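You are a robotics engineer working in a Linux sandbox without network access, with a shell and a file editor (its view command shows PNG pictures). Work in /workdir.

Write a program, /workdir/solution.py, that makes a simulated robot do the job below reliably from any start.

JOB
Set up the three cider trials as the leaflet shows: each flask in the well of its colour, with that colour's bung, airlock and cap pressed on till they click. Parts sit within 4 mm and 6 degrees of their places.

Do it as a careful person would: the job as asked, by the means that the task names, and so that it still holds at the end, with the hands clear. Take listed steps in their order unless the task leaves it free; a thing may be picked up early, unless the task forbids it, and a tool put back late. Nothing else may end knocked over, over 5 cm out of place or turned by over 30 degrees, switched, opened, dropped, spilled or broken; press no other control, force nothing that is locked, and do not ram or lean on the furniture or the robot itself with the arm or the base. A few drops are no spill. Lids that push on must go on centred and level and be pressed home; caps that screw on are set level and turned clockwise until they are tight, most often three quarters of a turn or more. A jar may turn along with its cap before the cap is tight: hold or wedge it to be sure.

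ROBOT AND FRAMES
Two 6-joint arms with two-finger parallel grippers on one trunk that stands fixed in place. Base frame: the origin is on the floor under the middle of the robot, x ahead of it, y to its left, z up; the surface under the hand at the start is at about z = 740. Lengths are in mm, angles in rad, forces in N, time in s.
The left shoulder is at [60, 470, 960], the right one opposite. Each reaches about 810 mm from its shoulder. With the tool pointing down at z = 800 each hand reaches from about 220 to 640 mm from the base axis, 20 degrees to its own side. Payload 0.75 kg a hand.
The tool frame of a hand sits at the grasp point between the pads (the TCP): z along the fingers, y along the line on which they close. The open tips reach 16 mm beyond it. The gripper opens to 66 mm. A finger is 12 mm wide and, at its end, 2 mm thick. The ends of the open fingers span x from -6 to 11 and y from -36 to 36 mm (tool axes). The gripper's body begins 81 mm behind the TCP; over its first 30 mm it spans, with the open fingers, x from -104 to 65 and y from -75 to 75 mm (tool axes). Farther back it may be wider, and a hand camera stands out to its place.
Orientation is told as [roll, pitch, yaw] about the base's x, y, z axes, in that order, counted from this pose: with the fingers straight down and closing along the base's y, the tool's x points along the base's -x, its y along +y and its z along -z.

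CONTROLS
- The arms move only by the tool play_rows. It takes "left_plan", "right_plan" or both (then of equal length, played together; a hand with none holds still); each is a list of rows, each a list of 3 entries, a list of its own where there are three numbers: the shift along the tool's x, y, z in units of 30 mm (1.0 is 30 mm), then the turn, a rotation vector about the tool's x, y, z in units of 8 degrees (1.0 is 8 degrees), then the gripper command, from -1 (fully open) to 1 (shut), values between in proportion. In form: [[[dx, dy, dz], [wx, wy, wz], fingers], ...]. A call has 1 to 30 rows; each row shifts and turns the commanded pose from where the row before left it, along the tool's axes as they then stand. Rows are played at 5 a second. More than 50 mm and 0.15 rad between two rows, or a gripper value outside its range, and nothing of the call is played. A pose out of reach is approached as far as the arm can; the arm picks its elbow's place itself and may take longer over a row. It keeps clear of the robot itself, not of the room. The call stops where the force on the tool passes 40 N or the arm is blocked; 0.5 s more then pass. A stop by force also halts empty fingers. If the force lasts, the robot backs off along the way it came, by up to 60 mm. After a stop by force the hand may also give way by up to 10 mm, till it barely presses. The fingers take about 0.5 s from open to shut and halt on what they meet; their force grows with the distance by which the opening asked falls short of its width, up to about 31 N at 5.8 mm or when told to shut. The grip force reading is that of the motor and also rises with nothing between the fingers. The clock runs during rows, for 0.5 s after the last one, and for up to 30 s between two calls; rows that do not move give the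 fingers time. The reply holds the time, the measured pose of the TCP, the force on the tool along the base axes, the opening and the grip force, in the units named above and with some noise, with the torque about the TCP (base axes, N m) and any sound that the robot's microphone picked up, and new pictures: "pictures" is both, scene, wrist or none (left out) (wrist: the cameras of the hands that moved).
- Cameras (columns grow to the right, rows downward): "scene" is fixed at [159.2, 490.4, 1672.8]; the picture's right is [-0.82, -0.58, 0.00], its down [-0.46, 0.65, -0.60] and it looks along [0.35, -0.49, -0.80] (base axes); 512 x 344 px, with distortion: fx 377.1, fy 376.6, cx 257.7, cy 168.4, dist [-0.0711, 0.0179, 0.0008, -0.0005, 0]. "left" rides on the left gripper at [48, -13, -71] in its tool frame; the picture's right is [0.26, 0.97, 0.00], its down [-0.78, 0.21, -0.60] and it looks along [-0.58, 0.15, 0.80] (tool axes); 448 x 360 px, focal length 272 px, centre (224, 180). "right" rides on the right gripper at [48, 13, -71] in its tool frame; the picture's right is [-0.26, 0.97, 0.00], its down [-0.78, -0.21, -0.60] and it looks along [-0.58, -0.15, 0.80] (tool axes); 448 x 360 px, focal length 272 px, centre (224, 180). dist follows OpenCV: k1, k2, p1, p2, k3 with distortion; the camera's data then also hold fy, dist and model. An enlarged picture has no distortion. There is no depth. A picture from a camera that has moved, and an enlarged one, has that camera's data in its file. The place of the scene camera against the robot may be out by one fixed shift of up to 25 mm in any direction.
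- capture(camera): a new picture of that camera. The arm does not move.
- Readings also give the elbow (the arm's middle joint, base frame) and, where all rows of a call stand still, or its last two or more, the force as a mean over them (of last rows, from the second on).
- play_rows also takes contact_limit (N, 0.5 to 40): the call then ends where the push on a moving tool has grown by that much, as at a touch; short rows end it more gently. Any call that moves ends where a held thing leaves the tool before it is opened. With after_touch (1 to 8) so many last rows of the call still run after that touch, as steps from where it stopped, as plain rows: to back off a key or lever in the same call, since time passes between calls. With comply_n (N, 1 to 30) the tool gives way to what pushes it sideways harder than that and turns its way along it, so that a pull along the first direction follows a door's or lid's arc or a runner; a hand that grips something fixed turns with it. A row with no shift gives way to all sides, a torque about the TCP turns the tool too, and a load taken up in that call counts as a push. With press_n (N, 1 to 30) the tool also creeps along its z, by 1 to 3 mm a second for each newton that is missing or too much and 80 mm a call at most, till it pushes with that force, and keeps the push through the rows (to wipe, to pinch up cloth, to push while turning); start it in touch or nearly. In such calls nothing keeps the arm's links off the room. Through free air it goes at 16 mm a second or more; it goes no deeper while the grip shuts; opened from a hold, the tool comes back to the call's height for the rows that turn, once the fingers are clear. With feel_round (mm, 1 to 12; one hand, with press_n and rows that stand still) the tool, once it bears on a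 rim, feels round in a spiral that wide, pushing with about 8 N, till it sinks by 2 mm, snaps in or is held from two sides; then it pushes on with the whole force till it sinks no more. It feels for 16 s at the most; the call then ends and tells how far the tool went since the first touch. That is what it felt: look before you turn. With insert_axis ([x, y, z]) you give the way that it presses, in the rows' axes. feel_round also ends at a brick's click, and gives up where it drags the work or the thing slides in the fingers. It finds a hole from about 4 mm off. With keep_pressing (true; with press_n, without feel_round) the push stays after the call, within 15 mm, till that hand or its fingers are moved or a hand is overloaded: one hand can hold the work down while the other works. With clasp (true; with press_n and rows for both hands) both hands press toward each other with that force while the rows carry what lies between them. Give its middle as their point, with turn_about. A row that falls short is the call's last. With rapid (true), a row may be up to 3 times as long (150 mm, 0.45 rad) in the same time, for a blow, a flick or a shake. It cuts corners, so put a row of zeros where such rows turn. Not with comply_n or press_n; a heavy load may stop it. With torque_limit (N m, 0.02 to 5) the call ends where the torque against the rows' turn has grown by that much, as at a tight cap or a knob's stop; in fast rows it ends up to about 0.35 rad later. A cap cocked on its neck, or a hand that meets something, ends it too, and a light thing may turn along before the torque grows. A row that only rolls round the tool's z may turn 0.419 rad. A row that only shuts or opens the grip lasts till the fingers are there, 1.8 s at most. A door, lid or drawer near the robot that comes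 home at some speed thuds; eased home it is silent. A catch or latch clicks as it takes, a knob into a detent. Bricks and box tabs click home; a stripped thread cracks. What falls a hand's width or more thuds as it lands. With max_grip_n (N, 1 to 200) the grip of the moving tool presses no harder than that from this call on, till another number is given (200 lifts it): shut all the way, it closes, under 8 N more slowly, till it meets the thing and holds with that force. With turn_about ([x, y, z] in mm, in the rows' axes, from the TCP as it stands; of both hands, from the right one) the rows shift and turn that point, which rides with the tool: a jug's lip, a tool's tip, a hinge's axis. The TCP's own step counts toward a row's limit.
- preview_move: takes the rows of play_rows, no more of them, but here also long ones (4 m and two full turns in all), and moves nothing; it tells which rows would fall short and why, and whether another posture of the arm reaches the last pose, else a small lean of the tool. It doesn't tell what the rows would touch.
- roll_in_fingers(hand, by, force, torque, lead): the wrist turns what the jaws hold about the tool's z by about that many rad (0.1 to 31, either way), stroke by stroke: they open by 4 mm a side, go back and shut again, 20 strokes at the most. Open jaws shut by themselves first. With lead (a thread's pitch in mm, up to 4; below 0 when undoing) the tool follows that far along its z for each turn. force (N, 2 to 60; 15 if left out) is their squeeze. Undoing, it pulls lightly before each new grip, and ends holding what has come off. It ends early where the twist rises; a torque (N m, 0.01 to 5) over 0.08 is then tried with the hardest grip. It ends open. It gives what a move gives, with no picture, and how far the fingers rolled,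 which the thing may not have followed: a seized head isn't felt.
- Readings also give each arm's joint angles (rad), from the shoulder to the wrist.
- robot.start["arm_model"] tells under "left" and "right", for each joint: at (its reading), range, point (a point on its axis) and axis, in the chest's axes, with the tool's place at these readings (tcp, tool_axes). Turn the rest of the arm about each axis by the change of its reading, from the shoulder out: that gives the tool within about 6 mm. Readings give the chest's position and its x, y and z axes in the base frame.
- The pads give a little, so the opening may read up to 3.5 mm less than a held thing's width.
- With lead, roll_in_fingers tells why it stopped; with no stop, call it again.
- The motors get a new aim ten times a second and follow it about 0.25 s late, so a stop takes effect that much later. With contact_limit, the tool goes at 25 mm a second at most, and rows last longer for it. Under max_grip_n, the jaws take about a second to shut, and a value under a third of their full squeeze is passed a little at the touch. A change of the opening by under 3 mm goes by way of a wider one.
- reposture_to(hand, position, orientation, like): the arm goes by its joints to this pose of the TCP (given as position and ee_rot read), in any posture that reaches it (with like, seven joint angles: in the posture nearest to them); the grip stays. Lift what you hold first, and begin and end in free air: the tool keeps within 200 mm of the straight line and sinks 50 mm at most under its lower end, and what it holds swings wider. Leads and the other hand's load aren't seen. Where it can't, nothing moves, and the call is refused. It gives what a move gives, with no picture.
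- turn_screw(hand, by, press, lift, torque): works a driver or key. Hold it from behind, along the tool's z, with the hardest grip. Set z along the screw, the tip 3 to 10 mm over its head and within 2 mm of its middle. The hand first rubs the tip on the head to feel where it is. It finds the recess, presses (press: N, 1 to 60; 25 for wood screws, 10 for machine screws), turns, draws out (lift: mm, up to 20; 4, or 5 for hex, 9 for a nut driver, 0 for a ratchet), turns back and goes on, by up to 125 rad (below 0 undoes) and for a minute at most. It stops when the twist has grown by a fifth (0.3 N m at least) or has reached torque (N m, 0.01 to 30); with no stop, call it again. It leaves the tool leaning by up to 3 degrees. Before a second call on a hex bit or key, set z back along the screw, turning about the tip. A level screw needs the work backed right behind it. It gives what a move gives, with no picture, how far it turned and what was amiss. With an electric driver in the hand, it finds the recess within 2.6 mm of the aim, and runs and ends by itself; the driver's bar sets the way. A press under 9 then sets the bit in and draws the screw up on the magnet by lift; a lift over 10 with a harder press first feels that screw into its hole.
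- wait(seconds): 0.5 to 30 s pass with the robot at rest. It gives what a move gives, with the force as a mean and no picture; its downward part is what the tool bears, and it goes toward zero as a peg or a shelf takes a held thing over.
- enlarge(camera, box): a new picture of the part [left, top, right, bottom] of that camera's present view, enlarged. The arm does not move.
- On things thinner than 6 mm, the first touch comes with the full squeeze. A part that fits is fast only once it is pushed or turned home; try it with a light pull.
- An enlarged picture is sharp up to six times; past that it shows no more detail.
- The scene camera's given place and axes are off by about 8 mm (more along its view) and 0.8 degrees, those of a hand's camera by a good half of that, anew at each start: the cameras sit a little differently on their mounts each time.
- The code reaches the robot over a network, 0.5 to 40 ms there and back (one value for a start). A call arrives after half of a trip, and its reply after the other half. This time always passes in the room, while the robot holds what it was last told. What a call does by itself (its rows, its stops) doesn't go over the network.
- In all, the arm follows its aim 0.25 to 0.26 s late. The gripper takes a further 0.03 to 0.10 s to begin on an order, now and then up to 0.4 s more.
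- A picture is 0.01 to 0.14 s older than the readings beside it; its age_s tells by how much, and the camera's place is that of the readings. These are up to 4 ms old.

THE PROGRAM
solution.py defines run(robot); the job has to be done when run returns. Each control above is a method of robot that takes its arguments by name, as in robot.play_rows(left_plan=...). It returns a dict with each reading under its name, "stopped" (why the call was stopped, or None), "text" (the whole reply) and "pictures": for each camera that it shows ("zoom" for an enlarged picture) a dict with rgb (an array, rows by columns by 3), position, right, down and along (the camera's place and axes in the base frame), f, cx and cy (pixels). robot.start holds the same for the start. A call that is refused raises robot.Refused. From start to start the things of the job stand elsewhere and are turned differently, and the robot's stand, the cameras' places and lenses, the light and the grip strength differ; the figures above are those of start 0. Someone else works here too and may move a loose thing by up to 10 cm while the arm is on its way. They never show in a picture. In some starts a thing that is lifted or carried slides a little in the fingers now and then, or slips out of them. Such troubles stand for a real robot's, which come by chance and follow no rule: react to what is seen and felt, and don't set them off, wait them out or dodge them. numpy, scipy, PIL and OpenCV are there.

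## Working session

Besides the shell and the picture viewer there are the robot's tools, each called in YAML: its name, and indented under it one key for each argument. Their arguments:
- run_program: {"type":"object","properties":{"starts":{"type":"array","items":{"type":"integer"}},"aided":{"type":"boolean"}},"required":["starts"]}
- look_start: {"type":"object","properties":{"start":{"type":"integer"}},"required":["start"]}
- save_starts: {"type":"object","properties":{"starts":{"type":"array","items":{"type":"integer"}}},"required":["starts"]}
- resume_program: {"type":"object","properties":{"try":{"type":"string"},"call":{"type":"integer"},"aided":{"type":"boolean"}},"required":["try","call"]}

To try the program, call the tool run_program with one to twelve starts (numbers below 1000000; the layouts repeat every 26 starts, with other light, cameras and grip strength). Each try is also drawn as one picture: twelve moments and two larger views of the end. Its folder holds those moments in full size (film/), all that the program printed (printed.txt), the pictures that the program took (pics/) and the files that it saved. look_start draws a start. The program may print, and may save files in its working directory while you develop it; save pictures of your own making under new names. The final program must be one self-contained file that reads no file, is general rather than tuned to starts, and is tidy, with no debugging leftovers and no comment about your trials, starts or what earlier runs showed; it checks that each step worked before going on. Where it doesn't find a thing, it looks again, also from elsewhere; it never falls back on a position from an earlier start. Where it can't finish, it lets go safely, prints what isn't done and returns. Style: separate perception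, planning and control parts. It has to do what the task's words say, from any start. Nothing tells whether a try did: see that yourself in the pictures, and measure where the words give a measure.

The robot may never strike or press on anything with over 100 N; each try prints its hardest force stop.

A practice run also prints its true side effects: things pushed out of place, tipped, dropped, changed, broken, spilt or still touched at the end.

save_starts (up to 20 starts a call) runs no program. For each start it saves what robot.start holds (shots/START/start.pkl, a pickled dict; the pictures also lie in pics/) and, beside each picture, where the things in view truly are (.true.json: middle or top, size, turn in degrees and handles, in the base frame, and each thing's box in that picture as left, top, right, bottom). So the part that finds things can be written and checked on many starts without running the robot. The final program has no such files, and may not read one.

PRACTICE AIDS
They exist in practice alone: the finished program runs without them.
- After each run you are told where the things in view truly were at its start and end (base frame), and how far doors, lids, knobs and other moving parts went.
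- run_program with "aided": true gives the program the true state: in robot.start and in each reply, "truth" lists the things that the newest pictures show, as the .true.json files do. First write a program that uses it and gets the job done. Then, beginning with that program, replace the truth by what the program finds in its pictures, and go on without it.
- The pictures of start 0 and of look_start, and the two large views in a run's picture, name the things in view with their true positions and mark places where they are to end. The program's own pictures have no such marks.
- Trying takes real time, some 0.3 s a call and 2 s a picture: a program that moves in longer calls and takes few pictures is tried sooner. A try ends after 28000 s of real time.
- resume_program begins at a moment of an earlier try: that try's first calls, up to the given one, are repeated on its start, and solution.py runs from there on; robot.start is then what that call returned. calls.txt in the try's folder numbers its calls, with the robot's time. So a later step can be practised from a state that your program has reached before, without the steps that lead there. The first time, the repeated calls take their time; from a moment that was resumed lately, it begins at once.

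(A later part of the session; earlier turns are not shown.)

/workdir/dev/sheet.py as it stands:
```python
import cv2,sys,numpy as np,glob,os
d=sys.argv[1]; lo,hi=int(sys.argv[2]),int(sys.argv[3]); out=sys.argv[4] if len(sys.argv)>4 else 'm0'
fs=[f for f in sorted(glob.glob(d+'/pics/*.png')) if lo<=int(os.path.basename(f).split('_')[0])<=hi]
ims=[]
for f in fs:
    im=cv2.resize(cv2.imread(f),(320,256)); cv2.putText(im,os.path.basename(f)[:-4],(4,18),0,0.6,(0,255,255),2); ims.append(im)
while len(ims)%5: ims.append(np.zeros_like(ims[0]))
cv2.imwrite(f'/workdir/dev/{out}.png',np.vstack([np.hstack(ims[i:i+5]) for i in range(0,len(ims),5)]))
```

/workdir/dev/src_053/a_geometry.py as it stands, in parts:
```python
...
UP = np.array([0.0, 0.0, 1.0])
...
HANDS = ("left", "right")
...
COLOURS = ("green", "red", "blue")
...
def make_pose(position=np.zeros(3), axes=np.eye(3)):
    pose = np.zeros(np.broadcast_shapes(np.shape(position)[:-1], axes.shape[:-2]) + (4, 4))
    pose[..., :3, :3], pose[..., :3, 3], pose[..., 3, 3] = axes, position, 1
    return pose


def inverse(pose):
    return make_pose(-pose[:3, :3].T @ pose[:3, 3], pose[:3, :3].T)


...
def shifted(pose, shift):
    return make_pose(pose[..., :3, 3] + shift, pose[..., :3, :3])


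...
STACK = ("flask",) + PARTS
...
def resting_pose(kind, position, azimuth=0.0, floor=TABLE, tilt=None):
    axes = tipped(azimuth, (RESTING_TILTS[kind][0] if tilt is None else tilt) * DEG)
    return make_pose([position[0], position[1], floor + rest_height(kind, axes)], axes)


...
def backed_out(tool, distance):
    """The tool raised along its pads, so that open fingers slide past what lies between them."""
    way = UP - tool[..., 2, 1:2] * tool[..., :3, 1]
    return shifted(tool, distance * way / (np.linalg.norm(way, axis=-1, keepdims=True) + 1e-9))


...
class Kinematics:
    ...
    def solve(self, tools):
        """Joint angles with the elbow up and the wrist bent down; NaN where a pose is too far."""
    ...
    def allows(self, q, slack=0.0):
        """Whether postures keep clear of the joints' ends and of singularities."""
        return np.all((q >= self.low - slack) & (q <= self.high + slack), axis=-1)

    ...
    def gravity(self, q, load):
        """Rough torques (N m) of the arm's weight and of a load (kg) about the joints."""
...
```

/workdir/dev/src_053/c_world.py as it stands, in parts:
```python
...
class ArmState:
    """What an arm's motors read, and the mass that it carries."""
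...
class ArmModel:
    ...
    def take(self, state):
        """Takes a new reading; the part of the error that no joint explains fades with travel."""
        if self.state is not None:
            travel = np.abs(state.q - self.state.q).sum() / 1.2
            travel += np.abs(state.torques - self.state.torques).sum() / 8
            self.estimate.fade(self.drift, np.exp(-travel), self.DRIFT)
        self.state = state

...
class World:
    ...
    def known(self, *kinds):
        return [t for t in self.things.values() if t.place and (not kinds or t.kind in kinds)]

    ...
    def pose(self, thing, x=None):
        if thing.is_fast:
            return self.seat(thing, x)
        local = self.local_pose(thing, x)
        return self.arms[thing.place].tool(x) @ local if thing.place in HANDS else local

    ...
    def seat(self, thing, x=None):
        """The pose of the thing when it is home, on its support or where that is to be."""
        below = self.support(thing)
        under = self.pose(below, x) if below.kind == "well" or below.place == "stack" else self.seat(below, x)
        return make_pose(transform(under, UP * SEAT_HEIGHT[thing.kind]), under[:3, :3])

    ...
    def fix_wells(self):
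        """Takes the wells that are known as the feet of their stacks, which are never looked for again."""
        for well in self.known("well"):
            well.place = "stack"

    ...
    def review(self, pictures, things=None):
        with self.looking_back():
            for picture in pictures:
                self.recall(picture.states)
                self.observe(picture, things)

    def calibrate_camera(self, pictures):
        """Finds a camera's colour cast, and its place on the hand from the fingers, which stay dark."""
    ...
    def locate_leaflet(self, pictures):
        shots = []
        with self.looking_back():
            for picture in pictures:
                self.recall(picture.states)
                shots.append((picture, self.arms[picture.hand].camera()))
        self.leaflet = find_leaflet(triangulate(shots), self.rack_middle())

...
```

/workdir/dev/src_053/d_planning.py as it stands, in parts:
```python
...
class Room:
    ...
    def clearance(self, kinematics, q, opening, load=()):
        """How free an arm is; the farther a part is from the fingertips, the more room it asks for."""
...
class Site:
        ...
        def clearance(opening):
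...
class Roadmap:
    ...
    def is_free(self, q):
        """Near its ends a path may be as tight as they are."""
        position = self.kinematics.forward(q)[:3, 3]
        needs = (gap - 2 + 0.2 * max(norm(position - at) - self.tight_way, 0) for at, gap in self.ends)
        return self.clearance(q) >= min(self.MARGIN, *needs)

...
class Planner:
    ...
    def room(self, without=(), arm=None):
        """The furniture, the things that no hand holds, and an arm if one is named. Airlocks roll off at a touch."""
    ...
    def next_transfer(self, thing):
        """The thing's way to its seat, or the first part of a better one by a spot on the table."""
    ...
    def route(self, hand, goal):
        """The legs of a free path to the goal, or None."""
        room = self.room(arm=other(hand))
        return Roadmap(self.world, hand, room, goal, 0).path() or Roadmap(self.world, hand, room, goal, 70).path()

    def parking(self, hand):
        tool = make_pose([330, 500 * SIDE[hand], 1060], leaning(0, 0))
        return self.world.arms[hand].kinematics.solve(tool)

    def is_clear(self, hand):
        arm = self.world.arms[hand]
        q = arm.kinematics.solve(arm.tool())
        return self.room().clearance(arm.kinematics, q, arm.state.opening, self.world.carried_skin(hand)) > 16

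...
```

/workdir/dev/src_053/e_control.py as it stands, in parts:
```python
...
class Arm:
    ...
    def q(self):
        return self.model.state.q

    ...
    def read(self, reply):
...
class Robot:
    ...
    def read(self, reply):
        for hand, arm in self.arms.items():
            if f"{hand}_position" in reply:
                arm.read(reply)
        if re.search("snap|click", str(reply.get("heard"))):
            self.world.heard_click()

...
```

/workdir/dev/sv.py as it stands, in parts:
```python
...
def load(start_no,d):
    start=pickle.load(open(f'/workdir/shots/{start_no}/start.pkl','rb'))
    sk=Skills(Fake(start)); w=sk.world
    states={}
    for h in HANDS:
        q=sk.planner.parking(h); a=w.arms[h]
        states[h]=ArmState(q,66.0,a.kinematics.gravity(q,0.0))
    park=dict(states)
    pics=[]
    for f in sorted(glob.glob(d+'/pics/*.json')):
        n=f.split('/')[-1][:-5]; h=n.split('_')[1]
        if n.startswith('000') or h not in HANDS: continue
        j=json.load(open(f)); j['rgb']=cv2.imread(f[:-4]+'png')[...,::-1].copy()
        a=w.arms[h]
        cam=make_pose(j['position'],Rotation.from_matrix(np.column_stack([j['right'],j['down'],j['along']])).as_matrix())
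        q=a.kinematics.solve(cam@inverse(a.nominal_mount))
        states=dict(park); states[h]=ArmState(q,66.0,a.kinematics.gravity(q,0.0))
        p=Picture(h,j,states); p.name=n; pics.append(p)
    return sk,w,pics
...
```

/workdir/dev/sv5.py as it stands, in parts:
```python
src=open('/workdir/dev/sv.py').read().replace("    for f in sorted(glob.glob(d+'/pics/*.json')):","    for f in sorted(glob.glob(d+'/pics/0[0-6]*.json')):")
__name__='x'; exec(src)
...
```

```bash
cd /workdir && python dev/sheet.py runs/056_start339 440 580 m1 || cat dev/sheet.py; sed -n 260,470p src/d_planning.py; sed -n '425,475p' runs/056_start339/calls.txt | tr '\n' ';'
```

```text
        postures = self.upright(np.reshape(postures, (-1, 6)))
        self.nodes += [q for q in postures[self.kinematics.allows(postures)] if self.is_free(q)]

    def raised(self, q):
        """The posture at greater heights, drawn in as far as it must be."""
        tool, inward = self.kinematics.forward(q), -turn_z(q[0])[:, 0] * np.arange(0, 200, 20)[:, None]
        for height in self.HEIGHTS:
            postures = self.arm.posture(shifted(tool, inward + UP * (height - tool[2, 3])))
            if height > tool[2, 3] + 25:
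                yield from postures[np.abs(postures - q).max(axis=1) < 1.3][:1]

    def lowered(self, start, goal):
        """Postures at the height for carrying a flask, spread between the two and some way around them."""
        first, last = sorted([start, goal], key=lambda q: q[0])
        for waist in np.arange(first[0] - 0.25, last[0] + 0.3, 0.1):
            q = np.array([waist, *(np.interp(waist, (first[0], last[0]), ends) for ends in zip(first[1:], last[1:]))])
            tool, outward = self.kinematics.forward(q), turn_z(waist)[:, 0] * np.arange(-200, 161, 40)[:, None]
            yield self.arm.posture(shifted(tool, outward + UP * (self.low - tool[2, 3])))

    def heights(self, postures):
        return self.kinematics.forward(np.array(postures))[:, 2, 3]

    def free_leg(self, a, b):
        """Postures from one to the other by the joints; None if the arm cannot go that way."""
        count = int(self.kinematics.effort(a, b) / 20) + 2
        leg = np.vstack([a, self.upright(np.linspace(a, b, count), np.linspace(*self.heights([a, b]), count))[1:]])
        if self.flask is not None:
            torques = self.kinematics.gravity(leg, SHAPES["flask"].mass)[:, 1]
            if not (self.kinematics.allows(leg[1:], slack=0.1).all() and np.abs(np.diff(leg, axis=0)).max() < 0.4
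                    and torques.max() < max(MOST_TORQUE, torques[0], torques[-1]) + 0.1):
                return None
        return leg if all(map(self.is_free, leg[1:-1])) else None

    def search(self):
        """Tries the shortest path that is left, again and again, till all its legs are free."""
        nodes = np.array(self.nodes)
        lengths = self.kinematics.effort(*np.broadcast_arrays(nodes[:, None], nodes)) + 40
        if len(self.load):
            rises = (self.heights(nodes) - self.low).clip(0)
            lengths *= 1 + (rises[:, None] + rises) / 80
        while True:
            distances, following = dijkstra(lengths.T, indices=1, return_predecessors=True)
            if np.isinf(distances[0]):
                return None
            node, legs = 0, []
            while node != 1:
                pair = node, following[node]
                if pair not in self.legs:
                    self.legs[pair] = self.free_leg(*nodes[list(pair)])
                if self.legs[pair] is None:
                    lengths[pair] = lengths[pair[::-1]] = np.inf
                    break
                legs.append(self.legs[pair])
                node = pair[1]
            else:
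                return legs

    def path(self):
        start, goal = self.nodes
        if np.isnan(self.nodes).any():
            return None
        self.add([q for anchor in (start, (start + goal) / 2, goal) for q in self.raised(anchor)])
        if self.flask is not None:
            self.add(list(self.lowered(start, goal)))
        if legs := self.search():
            return legs
        random = np.random.default_rng(0)
        for spread, anchor in itertools.product((0.12, 0.3), (start, (start + goal) / 2, goal)):
            self.add(anchor + random.normal(0, spread, (20, 6)))
        return self.search()


class Planner:
    """Decides, from the world model alone, how things are taken, where they go and how to look."""

    DETOUR_COST, DEAD_END = 3.0, 10.0
    ROLLING_MARGIN = 5.0
    CLEAR_OF_EDGE = 400.0
    BESIDE_RACK = 430.0  # The table surely reaches this far to either side of the rack's middle.

    def __init__(self, world):
        self.world, self.random = world, np.random.default_rng(0)

    def room(self, without=(), arm=None):
        """The furniture, the things that no hand holds, and an arm if one is named. Airlocks roll off at a touch."""
        solids = ROBOT_BODY + self.world.furniture() + (self.world.arm_solids(arm) if arm else [])
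        for thing in self.world.known():
            if thing not in without and (thing.place not in HANDS or thing.place == arm):
                rolls = thing.kind == "airlock" and thing.place == "table"
                solids += [solid.grown(self.ROLLING_MARGIN * rolls) for solid in self.world.solids_of(thing)]
        for thing in self.world.things.values():
            if thing.kind == "flask" and not thing.place and thing.may_have_tumbled:
                solids.append(STRAY_FLASK.at(make_pose(thing.last_seen)))
            elif self.world.may_be_in_seat(thing):
                solids += [solid.grown(5) for solid in self.world.solids_of(thing, self.world.seat(thing))]
        return Room(solids)

    def later_room(self, thing):
        """The room as it may be when the thing's turn has come, with the stacks built that high."""
        solids = ROBOT_BODY + self.world.furniture()
        for neighbour in self.world.known("stand", *STACK):
            if neighbour is not thing:
                level = STACK.index(neighbour.kind) if neighbour.kind in STACK else np.inf
                if level <= STACK.index(thing.kind):
                    solids += self.world.solids_of(neighbour, self.world.seat(neighbour))
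                if level >= STACK.index(thing.kind) and neighbour.place == "table":
                    solids += self.world.solids_of(neighbour)
        return Room(solids)

    # ---- taking things to their places

    def site_of(self, thing, room, **options):
        return Site(self.world, thing.kind, self.world.pose(thing), room, **options)

    def seat_site(self, thing, room):
        return Site(self.world, thing.kind, self.world.seat(thing), room, pressing=True)

    def direct_transfer(self, thing, room):
        """The best way straight to the seat, and whether it is so good that none by the table can be better."""
        seat = self.seat_site(thing, room)
        direct, ideal = best_transfer(self.site_of(thing, room), seat), best_transfer(seat)
        return direct, not ideal or bool(direct) and direct.cost < ideal.cost + self.DETOUR_COST

    def pick_up(self, thing):
        """The easiest way to take a thing, whatever the grip; or None."""
        room = self.room(without=[thing])
        plain = best_transfer(self.site_of(thing, room, grips=[
            grip for grip in GRIPS[thing.kind] if thing.kind != "airlock" or abs(grip.pose[2, 2]) < 0.7]))
        if plain and plain.cost < 1.5:
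            return plain
        site = self.site_of(thing, room, grips=makeshift_grips(thing.kind), least_clearance=-7.0, floor=0.0)
        return best_transfer(site, limit=plain.cost if plain else np.inf) or plain

    def next_transfer(self, thing):
        """The thing's way to its seat, or the first part of a better one by a spot on the table."""
        direct, good = self.direct_transfer(thing, self.room(without=[thing]))
        if good:
            return direct
        first = self.pick_up(thing)
        if first and direct:
            limit = direct.cost - first.cost - 2
            return first if self.best_spot(thing, first.take.hand, first.take.grip, limit) else direct
        return first

    def next_to_move(self, parts):
        """The easiest to take of those parts that would be awkward later, and of those that crowd them."""
        parts = [part for part in parts if part.place == "table" and self.world.things["well", part.colour].place]

        @functools.cache
        def cost(part):
            transfer = self.pick_up(part)
            return transfer.cost if transfer else np.inf

        awkward = [part for part in parts if not self.direct_transfer(part, self.later_room(part))[1]]
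        cramped = [transform(self.world.pose(part), part.shape.skin) for part in awkward if cost(part) > 3]
        crowding = [part for part in parts if any(Room(self.world.solids_of(part)).gap(skin) < 25 for skin in cramped)]
        return min(awkward + crowding, key=cost, default=None)

    def free_spots(self, thing, grip, room):
        """Resting poses that suit a grip, in front of the rack and beside it, and how awkward each one is:
        crowded, or so near the table's edge that a part which slipped on its way could roll off."""
        middle, tilts = self.world.rack_middle(), RESTING_TILTS[thing.kind]
        lean = angle_between(grip.pose[:3, 2], -UP) / DEG
        tilt = next((tilt for tilt in tilts if abs(lean - tilt) < 61), tilts[0])
        azimuths = azimuths_for(tilt, 12)
        step = 50 if len(azimuths) > 1 else 30
        ys = np.arange(max(middle[1] - self.BESIDE_RACK, -480), min(middle[1] + self.BESIDE_RACK, 480), step)
        for x, y in itertools.product(np.arange(270, middle[0] + 100, step), ys):
            for azimuth in azimuths:
                pose = resting_pose(thing.kind, (x, y), azimuth, tilt=tilt)
                gap = room.gap(transform(pose, thing.shape.skin))
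                if gap > 14:
                    yield pose, max(45 - gap, 0) / 20 + max(self.CLEAR_OF_EDGE - x, 0) / 80 * (thing.kind in PARTS)

    def best_spot(self, thing, hand, grip, limit=np.inf):
        """The stance in which to leave a thing on the table for the best way on to its seat; or None."""
        now, later = self.room(without=[thing]), self.later_room(thing)
        seat, options, best = self.seat_site(thing, later), [], None
        for pose, penalty in self.free_spots(thing, grip, Room(now.solids + later.solids)):
            spot = Site(self.world, thing.kind, pose, now, [grip], spins=range(0, 360, 10), floor=-5.0)
            if np.isfinite(spot.bounds(hand)[0]):
                again = Site(self.world, thing.kind, pose, later, spins=[-90] if is_lying(pose) else range(0, 360, 15))
                onward = min(transfer_bounds(again, seat)[0][0], self.DEAD_END)
                options.append((penalty + spot.bounds(hand)[0] + onward, penalty, spot, again))
        for bound, penalty, spot, again in sorted(options, key=lambda option: option[0])[:80]:
            if bound < limit - (0.3 if best else 0) and (stance := spot.stance(hand, 0)):
                onward = best_transfer(again, seat, limit=self.DEAD_END)
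                cost = penalty + stance.cost + (onward.cost if onward else self.DEAD_END)
                if cost < limit:
                    best, limit = stance, cost
        return best

    def put_away(self, thing):
        """The best stance in which to leave a held thing on the table, as it lies in the fingers; or None."""
        width = self.world.arms[thing.place].state.opening + 2
        grip = Grip(inverse(self.world.local_pose(thing)), (width, width), min(width + 2 * FINGER_GAP, FULL_OPENING))
        return self.best_spot(thing, thing.place, grip)

    def landing(self, stance, levelled):
        """The tool's pose for setting a thing down: the one that levels it as it now lies in the fingers, or,
        if that is much tighter than the stance, the stance's own at the height that the thing needs."""
        kinematics, room = self.world.arms[stance.hand].kinematics, self.room()
        q = kinematics.solve(levelled)
        least = min(room.clearance(kinematics, stance.q, stance.opening), Site.GOOD_CLEARANCE) - 5
        if kinematics.allows(q, slack=0.15) and room.clearance(kinematics, q, stance.opening) > least:
            return levelled
        lowest = transform(stance.tool, self.world.carried_skin(stance.hand))[:, 2].min()
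        return shifted(stance.tool, UP * max(TABLE - lowest, 0))

    # ---- paths

425 649.4 s enlarge;426 651.3 s play_rows;427 653.1 s play_rows;428 654.9 s play_rows;429 655.8 s play_rows;430 656.8 s play_rows;431 657.7 s play_rows;432 658.6 s play_rows;433 659.5 s play_rows;434 660.5 s play_rows;435 661.4 s play_rows;436 662.3 s play_rows;437 663.2 s play_rows;438 665.1 s play_rows;439 665.9 s play_rows;440 665.9 s enlarge;441 667.4 s play_rows;442 673.3 s play_rows;443 674.6 s play_rows;444 676.0 s play_rows;445 677.3 s play_rows;446 678.7 s play_rows;447 680.1 s play_rows;448 681.4 s play_rows;449 682.9 s play_rows;450 684.7 s play_rows;451 685.7 s play_rows;452 687.2 s play_rows;453 689.2 s play_rows;454 690.2 s play_rows;455 691.7 s play_rows;456 693.4 s play_rows;457 695.0 s play_rows;458 698.1 s play_rows;459 701.7 s play_rows;460 703.2 s play_rows;461 704.5 s play_rows;462 705.8 s play_rows;463 707.2 s play_rows;464 708.7 s play_rows;465 710.1 s play_rows;466 711.4 s play_rows;467 712.9 s play_rows;468 716.6 s play_rows;469 720.7 s play_rows;470 725.0 s play_rows;471 726.0 s play_rows;472 730.3 s play_rows;473 731.3 s play_rows;474 737.5 s play_rows;475 737.5 s capture;
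```

View /workdir/dev/m1.png

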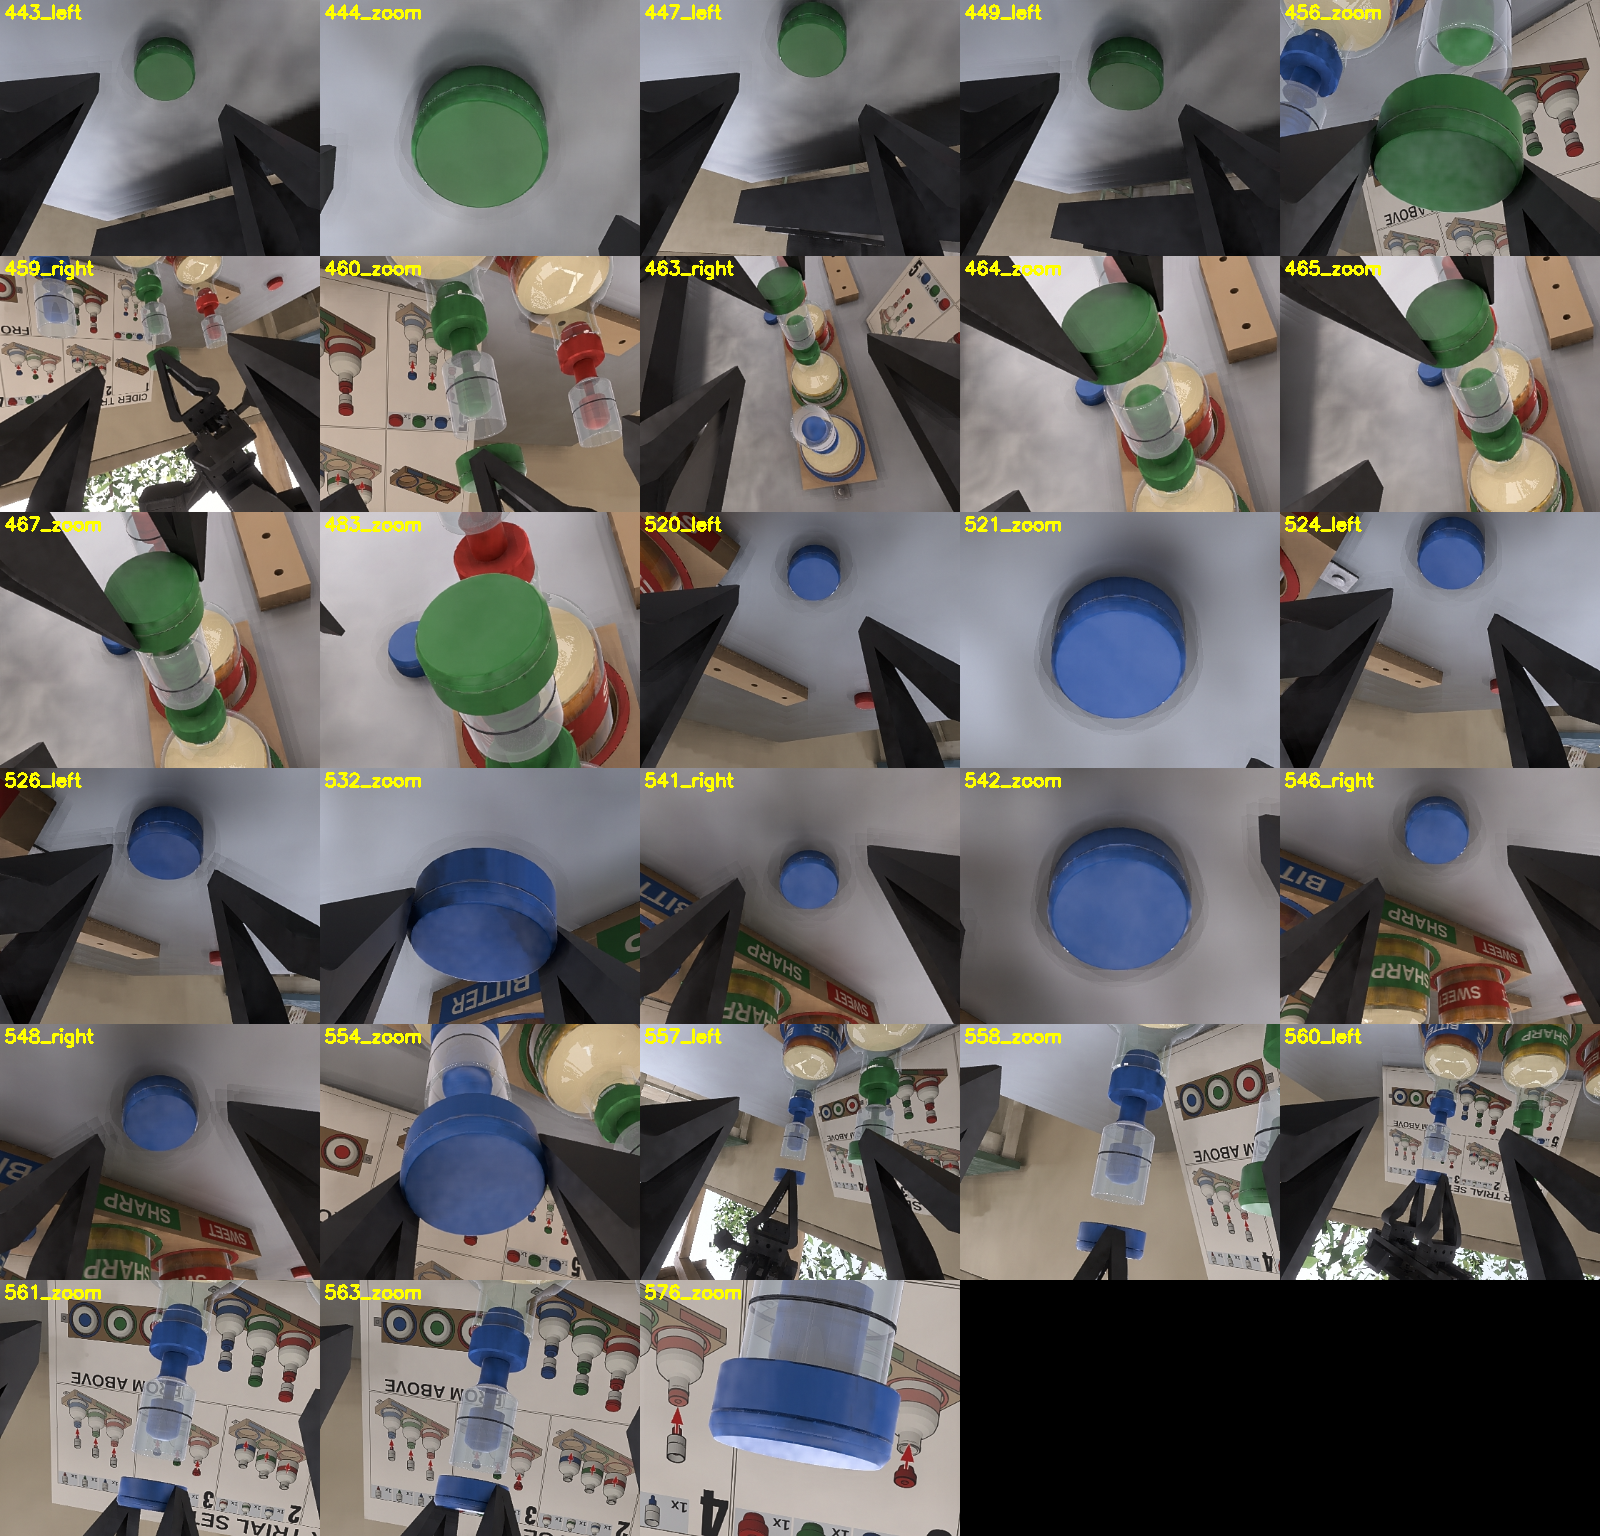

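```bash
cd /workdir && sed -n 470,592p src/d_planning.py && cat > dev/np1.py <<'EOF'
src=open('/workdir/dev/sv.py').read().replace("    for f in sorted(glob.glob(d+'/pics/*.json')):","    for f in sorted(glob.glob(d+'/pics/0[0-4]*.json')):").replace("{start_no}/start.pkl","{start_no}/start.pkl")
__name__='x'; exec(src)
d='/workdir/runs/056_start339'
sk,w,pics=load(313,d)
print([p.name for p in pics])
pl=sk.planner
for h in HANDS: w.calibrate_camera([p for p in pics[:12] if p.hand==h])
wells=[w.things['well',c] for c in COLOURS]
w.review(pics[:12]*2,wells); w.locate_leaflet(pics[:17]); w.fix_wells()
print([w.pose(t)[:3,3].round() for t in w.known()], w.leaflet.corners.round())
for k in STACK:
    for c in COLOURS:
        t=w.things[k,c]
        if k!='cap' or c=='green':
            t.base=w.seat(t); w.estimate.x[t.numbers]=0; t.place='stack'; t.clicked=k!='flask'
for c,xy in (('red',(512,452)),('blue',(414,215))):
    t=w.things['cap',c]; t.base=resting_pose('cap',xy,0.0); t.place='table'
t=w.things['stand','wood']; t.base=resting_pose('stand',(595,285),np.pi/2); t.place='table'
def put(h,n,f=lambda x:x):
    j=json.load(open(f'{d}/pics/{n}.json')); a=w.arms[h]
    cam=make_pose(j['position'],Rotation.from_matrix(np.column_stack([j['right'],j['down'],j['along']])).as_matrix())
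    return j,cam
pickle.dump(None,open('/dev/null','wb'))
a=w.arms['left']
j,cam=put('left','456_zoom'); print(j)
tool=cam@inverse(a.nominal_mount); print('tool',tool.round(2))
for dz in (-42,):
    tl=backed_out(shifted(tool,UP*dz),45); q=a.kinematics.solve(tl); print('q',q.round(2),a.kinematics.allows(q),tl[:3,3].round())
    a.take(ArmState(q,66.0,a.kinematics.gravity(q,0.0)))
    qr=pl.parking('right'); w.arms['right'].take(ArmState(qr,66.0,w.arms['right'].kinematics.gravity(qr,0.0)))
    print('clear',pl.is_clear('left'),pl.room().clearance(a.kinematics,a.kinematics.solve(a.tool()),66), 'true q',a.kinematics.solve(a.tool()).round(2))
    for c in ('red','blue'):
        tr=pl.next_transfer(w.things['cap',c]); g=a.kinematics.solve(backed_out(tr.take.tool,40))
        t0=time.time(); print(c,tr.take.hand,g.round(2),'route',bool(pl.route(tr.take.hand,g)),time.time()-t0)
    print('park',bool(pl.route('left',pl.parking('left'))))
EOF
time python dev/np1.py
```

```text
    def drawn_in(self, flask):
        """Where a hand must first slide a flask that stands too far out for the shoulder to lift it; or None."""
        arm, room = self.world.arms[flask.place], self.room()
        tool, skin = shifted(arm.tool(), 3 * UP), self.world.carried_skin(flask.place)
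        inward = azimuth_of(arm.kinematics.shoulder - tool[:3, 3])
        for length, turn in itertools.product(range(0, 161, 10), np.array([0, 25, -25, 50, -50]) * DEG):
            way = shifted(tool, np.outer(np.linspace(0.3, 1, 4) * length, turn_z(inward + turn)[:, 0]))
            if arm.kinematics.gravity(arm.kinematics.solve(way[-1]), flask.shape.mass)[1] < MOST_TORQUE - 0.1:
                if length == 0 or all(room.gap(transform(pose, skin)) > 5 for pose in way):
                    return way[-1] if length else None
        return None

    def route(self, hand, goal):
        """The legs of a free path to the goal, or None."""
        room = self.room(arm=other(hand))
        return Roadmap(self.world, hand, room, goal, 0).path() or Roadmap(self.world, hand, room, goal, 70).path()

    def parking(self, hand):
        tool = make_pose([330, 500 * SIDE[hand], 1060], leaning(0, 0))
        return self.world.arms[hand].kinematics.solve(tool)

    def is_clear(self, hand):
        arm = self.world.arms[hand]
        q = arm.kinematics.solve(arm.tool())
        return self.room().clearance(arm.kinematics, q, arm.state.opening, self.world.carried_skin(hand)) > 16

    def in_the_way(self, hand, q, other_arm=None):
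        """Whether the other arm is close to this posture of the hand."""
        other_arm = other_arm or Room(self.world.arm_solids(other(hand)))
        elbow, wrist, _, tool = self.world.arms[hand].kinematics.links(q)
        return min(other_arm.gap(transform(tool, OPEN_HAND_SKIN)),
                   other_arm.gap(np.linspace(elbow, wrist, 8), 100) - FOREARM_RADIUS) < 50

    # ---- looking

    def views_of(self, hand, centre, distance):
        """Poses of the tool with the centre in the camera's view, and the lines of sight."""
        azimuth, tilt, flip, aim, length = (values.ravel() for values in np.meshgrid(
            np.arange(0, 360, 15) * DEG, np.arange(-30, 61, 15) * DEG, (0, np.pi),
            np.array([18, 33, 46]) * DEG, distance * np.array([0.85, 1, 1.3, 1.7, 2.2])))
        axes = turn_z(azimuth) @ turn_y(-tilt) @ FINGERS_DOWN @ turn_z(flip)
        eye = self.world.arms[hand].mount()[:3, 3]
        local = np.column_stack([-np.sin(aim), np.full(len(aim), -eye[1] / 110), np.cos(aim)])
        sight_lines = np.einsum("nij,nj->ni", axes, local) * length[:, None]
        tools = make_pose(centre - sight_lines - axes @ eye, axes)
        reached = np.isfinite(self.world.arms[hand].posture(tools)[:, 0])
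        return tools[reached], sight_lines[reached]

    def leaflet_views(self):
        """High postures over the rack's near side, from which each hand sees what stands behind it from two sides."""
        rack = self.world.rack_middle()
        for hand, slant in itertools.product(HANDS, (25 * DEG, 3 * DEG)):
            arm = self.world.arms[hand]
            tools, sight_lines = self.views_of(hand, rack + [270, 0, 70], 330)
            postures = arm.posture(tools)
            cost = arm.kinematics.strain(postures, False) + np.linalg.norm(sight_lines, axis=1) / 200
            cost += 6 * np.abs(np.arctan2(sight_lines[:, 1], sight_lines[:, 0]) + SIDE[hand] * slant)
            cost += 100 * ((tools[:, 2, 3] < 990) | (np.abs(rack[0] - 45 - tools[:, 0, 3]) > 85))
            if cost.min(initial=100) < 100:
                yield hand, postures[cost.argmin()]

    def rough_shares(self, thing, scene, eyes):
        """About how much of a thing the scene lets one see from each eye."""
        marks = np.vstack(thing.shape.marks)
        probes = transform(self.world.pose(thing), marks[np.linspace(0, len(marks) - 1, 9).astype(int)])
        return 1 - np.mean([np.any([solid.hides(probe, eyes, 0) for solid in scene.solids], axis=0)
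                            for probe in probes], axis=0)

    def path_to_view(self, hand, things, near=None, across=None, elevations=(15, 75), distance=150):
        """A path to a posture from which the hand's camera sees the things, or None: close to the posture
        near, from about the given distance, and if it can, square to the level direction across."""
        world, arm = self.world, self.world.arms[hand]
        centre = np.mean([world.mark_centre(thing) for thing in things], axis=0)
        tools, sight_lines = self.views_of(hand, centre, distance)
        postures, lengths = arm.posture(tools), np.linalg.norm(sight_lines, axis=1)
        elevation = np.arcsin(-sight_lines[:, 2] / lengths) / DEG
        cost = 0.3 * np.abs(postures - (arm.state.q if near is None else near)) @ [2, 2, 2, 1, 1, 0.7]
        cost += 0.3 * arm.kinematics.strain(postures, False) + 0.7 * lengths / distance
        cost += np.maximum(elevations[0] - elevation, elevation - elevations[1]).clip(0) / 8
        # Someone may have moved a loose flask since it was seen, so the hand had better stay above those nearby.
        cost += 1.2 * np.any([STRAY_FLASK.at(world.pose(flask)).distance(tools[:, :3, 3]) < 30
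                              for flask in world.loose_flasks()], axis=0)
        if across is not None:
            cost += 5 * (sight_lines @ across / lengths) ** 2

        def with_shares(cost, shares):
            return cost + 5 * np.sum(np.maximum(0.9 - np.array(shares), 0), axis=0)

        scenes = [world.scene_for(thing, hand) for thing in things]
        hopes = with_shares(cost, [self.rough_shares(*pair, centre - sight_lines) for pair in zip(things, scenes)])
        room, other_arm = self.room(), Room(world.arm_solids(other(hand)))
        free = (i for i in np.argsort(hopes) if not self.in_the_way(hand, postures[i], other_arm)
                and room.clearance(arm.kinematics, postures[i], arm.state.opening) > 18)
        views = []
        for i in itertools.islice(free, 120):
            shares = [world.share_in_sight(thing, hand, tools[i], scene=scene) for thing, scene in zip(things, scenes)]
            if min(shares) > 0.35:
                views.append((with_shares(cost[i], shares), i))
            if len(views) > 20:
                break
        paths = (self.route(hand, postures[i]) for _, i in sorted(views)[:8])
        return next(filter(None, paths), None)

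    def window(self, hand, points):
        """The part of the camera's view to enlarge for these points, or None if that gains little."""
        arm = self.world.arms[hand]
        pixels = arm.lens.project(arm.camera(), points).clip(0, arm.lens.size)
        half = max((np.ptp(pixels, axis=0) / arm.lens.size).max(), 1 / 6) * arm.lens.size / 2
        if half[0] > 0.35 * arm.lens.size[0]:
            return None
        middle = ((pixels.min(axis=0) + pixels.max(axis=0)) / 2).clip(half, arm.lens.size - half)
        return [int(round(value)) for value in (*(middle - half), *(middle + half))]


@dataclass(eq=False)
class View:
    """A posture from which to look at the table, and how well it shows each cell of that."""
    hand: str
    q: np.ndarray
    quality: np.ndarray


['008_left', '010_left', '012_left', '015_left', '017_left', '020_left', '022_right', '024_right', '027_right', '031_right', '033_right', '036_right', '039_left', '041_left', '045_right', '047_right']
[array([489.,   5., 772.]), array([488., 115., 772.]), array([ 490., -104.,  773.])] [[ 652. -273.  740.]
 [ 625.  160.  740.]
 [ 844. -261.  740.]
 [ 818.  171.  740.]
 [ 786. -264. 1005.]
 [ 760.  168. 1005.]]
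{'position': [430.7, 44.9, 1056.9], 'right': [0.5589, 0.8085, -0.1843], 'down': [0.4684, -0.1245, 0.8746], 'along': [0.6842, -0.5752, -0.4483], 'f': 496.4, 'cx': 219.4, 'cy': 292.4, 'age_s': 0.049}
tool [[-6.20000e-01  7.40000e-01  2.70000e-01  4.87940e+02]
 [ 6.40000e-01  6.70000e-01 -3.90000e-01 -4.84000e+00]
 [-4.60000e-01 -7.00000e-02 -8.80000e-01  1.01634e+03]
 [ 0.00000e+00  0.00000e+00  0.00000e+00  1.00000e+00]]
q [-0.81  0.78  0.57 -0.08  1.3   0.01] True [ 490.   -3. 1019.]
clear True 27.903391508056643 true q [-0.82  0.8   0.56 -0.01  1.35  0.04]
red left [-0.04  0.54  1.71  0.    0.8  -0.04] route True 0.026701927185058594
blue left [-0.35  0.91  1.26 -0.63  1.61  2.46] route True 0.06204843521118164
park True
real	0m19.535s
user	0m15.629s
sys	0m2.298s
```

```bash
cd /workdir && grep -n "class Kinematics" -A105 src/a_geometry.py; ls runs/056_start339/film
```

```text
282:class Kinematics:
283-    """One arm. Joints: waist, shoulder, elbow, forearm roll, wrist pitch, wrist roll."""
284-
285-    TOOL_AXES = np.array([[0.0, 0, 1], [0, 1, 0], [-1, 0, 0]])
286-    JOINTS = [0, 1, 3, 4, 5, 6]
287-    END_MARGINS = np.array([0.1, 0.02, 0.1, 0.1, 0.1, 0.1])
288-    LEAST_WRIST_BEND = 0.22
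289-    LEAST_ELBOW_BEND = 0.26
290-    MOST_FOREARM_ROLL = 2.0
291-
292-    def __init__(self, model, chest):
293-        points = np.array(model["point"]) + chest
294-        self.shoulder = points[1]
295-        upper_arm = points[3] - points[1]
296-        self.upper, self.fore = norm(upper_arm), norm(points[5] - points[3])
297-        self.hand = norm(np.array(model["tcp"]) + chest - points[5])
298-        mirror = np.sign(model["axis"][0][2])
299-        self.signs = np.array([mirror, 1, 1, mirror, 1, mirror])
300-        waist, shoulder = self.from_reading(model["at"])[:2]
301-        self.crank = np.arctan2(upper_arm @ turn_z(waist)[:, 0], upper_arm[2]) - shoulder
302-        ranges = np.sort(np.array(model["range"])[self.JOINTS] * self.signs[:, None], axis=1)
303-        self.low, self.high = ranges[:, 0] + self.END_MARGINS, ranges[:, 1] - self.END_MARGINS
304-        self.low[2], self.low[4] = self.crank + self.LEAST_ELBOW_BEND, self.LEAST_WRIST_BEND
305-        self.low[3], self.high[3] = -self.MOST_FOREARM_ROLL, self.MOST_FOREARM_ROLL
306-
307-    def from_reading(self, angles):
308-        return np.array(angles)[self.JOINTS] * self.signs
309-
310-    def links(self, q):
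311-        """The elbow, the wrist, the forearm's axes and the tool's pose."""
312-        waist = turn_z(q[..., 0])
313-        elbow = self.shoulder + (waist @ turn_y(q[..., 1] + self.crank))[..., 2] * self.upper
314-        forearm = waist @ turn_y(q[..., 1] + q[..., 2] - np.pi / 2)
315-        wrist = elbow + forearm[..., 0] * self.fore
316-        axes = forearm @ turn_x(q[..., 3]) @ turn_y(q[..., 4]) @ turn_x(q[..., 5]) @ self.TOOL_AXES
317-        return elbow, wrist, forearm, make_pose(wrist + axes[..., 2] * self.hand, axes)
318-
319-    def forward(self, q):
320-        return self.links(q)[3]
321-
322-    def solve(self, tools):
323-        """Joint angles with the elbow up and the wrist bent down; NaN where a pose is too far."""
324-        to_wrist = tools[..., :3, 3] - tools[..., :3, 2] * self.hand - self.shoulder
325-        span = np.linalg.norm(to_wrist, axis=-1)
326-        span = np.where((span > 100) & (span < self.upper + self.fore), span, np.nan)
327-        bend = np.arccos((span ** 2 - self.upper ** 2 - self.fore ** 2) / (2 * self.upper * self.fore))
328-        lift = np.arctan2(self.fore * np.sin(bend), self.upper + self.fore * np.cos(bend))
329-        waist, elbow = np.arctan2(to_wrist[..., 1], to_wrist[..., 0]), bend + self.crank
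330-        shoulder = np.arccos(to_wrist[..., 2] / span) - lift - self.crank
331-        forearm = turn_z(waist) @ turn_y(shoulder + elbow - np.pi / 2)
332-        m = np.swapaxes(forearm, -1, -2) @ tools[..., :3, :3] @ self.TOOL_AXES.T
333-        return np.stack([waist, shoulder, elbow, np.arctan2(m[..., 1, 0], -m[..., 2, 0]),
334-                         np.arccos(np.clip(m[..., 0, 0], -1, 1)), np.arctan2(m[..., 0, 1], m[..., 0, 2])], axis=-1)
335-
336-    def allows(self, q, slack=0.0):
337-        """Whether postures keep clear of the joints' ends and of singularities."""
338-        return np.all((q >= self.low - slack) & (q <= self.high + slack), axis=-1)
339-
340-    def strain(self, q, pressing):
341-        """How ill postures suit fine work: stretched, near a singularity, or soft in the forearm's roll."""
342-        stretched = np.maximum(0.6 - (q[..., 2] - self.crank), 0) / 0.34
343-        straight_wrist = np.maximum(0.5 - q[..., 4], 0) / 0.28
344-        sway = np.abs(np.sin(q[..., 3]) * np.sin(q[..., 4]))
345-        return (0.6 * stretched ** 2 + 0.6 * straight_wrist ** 2 + (4 if pressing else 0.5) * sway
346-                + 0.2 * q[..., 3] ** 2 + 0.05 * q[..., 5] ** 2)
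347-
348-    def efforts(self, postures, lever=200):
349-        """How far the hand moves from each posture to the next; a turn counts as at the end of the lever."""
350-        tools = self.forward(postures)
351-        cosines = ((tools[1:, ..., :3, :3] * tools[:-1, ..., :3, :3]).sum(axis=(-1, -2)) - 1) / 2
352-        shifts = np.linalg.norm(np.diff(tools[..., :3, 3], axis=0), axis=-1)
353-        return np.maximum(shifts, lever * np.arccos(cosines.clip(-1, 1)))
354-
355-    def effort(self, a, b):
356-        return self.efforts(np.linspace(a, b, 4)).sum(axis=0)
357-
358-    def gravity(self, q, load):
359-        """Rough torques (N m) of the arm's weight and of a load (kg) about the joints."""
360-        elbow, wrist, forearm, tool = self.links(q)
361-        masses = [(0.8, (self.shoulder + elbow) / 2), (0.7, (elbow + wrist) / 2),
362-                  (0.8, tool[..., :3, 3] - 120 * tool[..., :3, 2]), (load, tool[..., :3, 3])]
363-        joints = [(forearm[..., 1], self.shoulder, 0), (forearm[..., 1], elbow, 1),
364-                  (forearm[..., 0], wrist, 2), ((forearm @ turn_x(q[..., 3]))[..., 1], wrist, 2)]
365-        torques = np.zeros(q.shape)
366-        for j, (axis, pivot, first) in enumerate(joints, start=1):
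367-            lever = sum(mass * (centre - pivot) for mass, centre in masses[first:])
368-            torques[..., j] = GRAVITY / 1000 * (lever[..., 0] * axis[..., 1] - lever[..., 1] * axis[..., 0])
369-        return torques
370-
371-    def forearm_solid(self, q):
372-        elbow, _, forearm, _ = self.links(q)
373-        sides = (-FOREARM_RADIUS, FOREARM_RADIUS)
374-        return Solid(transform(make_pose(elbow, forearm), box((-40, self.fore), sides, sides)))
375-
376-
00_0s.png
01_29s.png
02_55s.png
03_123s.png
04_159s.png
05_203s.png
06_259s.png
07_327s.png
08_408s.png
09_562s.png
10_698s.png
11_825s.png
```

```bash
cd /workdir && python -c "
import cv2,glob,numpy as np
f=sorted(glob.glob('runs/056_start339/film/*.png')); print(f)
cv2.imwrite('dev/m.png',cv2.resize(np.hstack([cv2.imread(f[10]),cv2.imread(f[11])]),None,fx=1.6,fy=1.6))"
```

```text
['runs/056_start339/film/00_0s.png', 'runs/056_start339/film/01_29s.png', 'runs/056_start339/film/02_55s.png', 'runs/056_start339/film/03_123s.png', 'runs/056_start339/film/04_159s.png', 'runs/056_start339/film/05_203s.png', 'runs/056_start339/film/06_259s.png', 'runs/056_start339/film/07_327s.png', 'runs/056_start339/film/08_408s.png', 'runs/056_start339/film/09_562s.png', 'runs/056_start339/film/10_698s.png', 'runs/056_start339/film/11_825s.png']
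```

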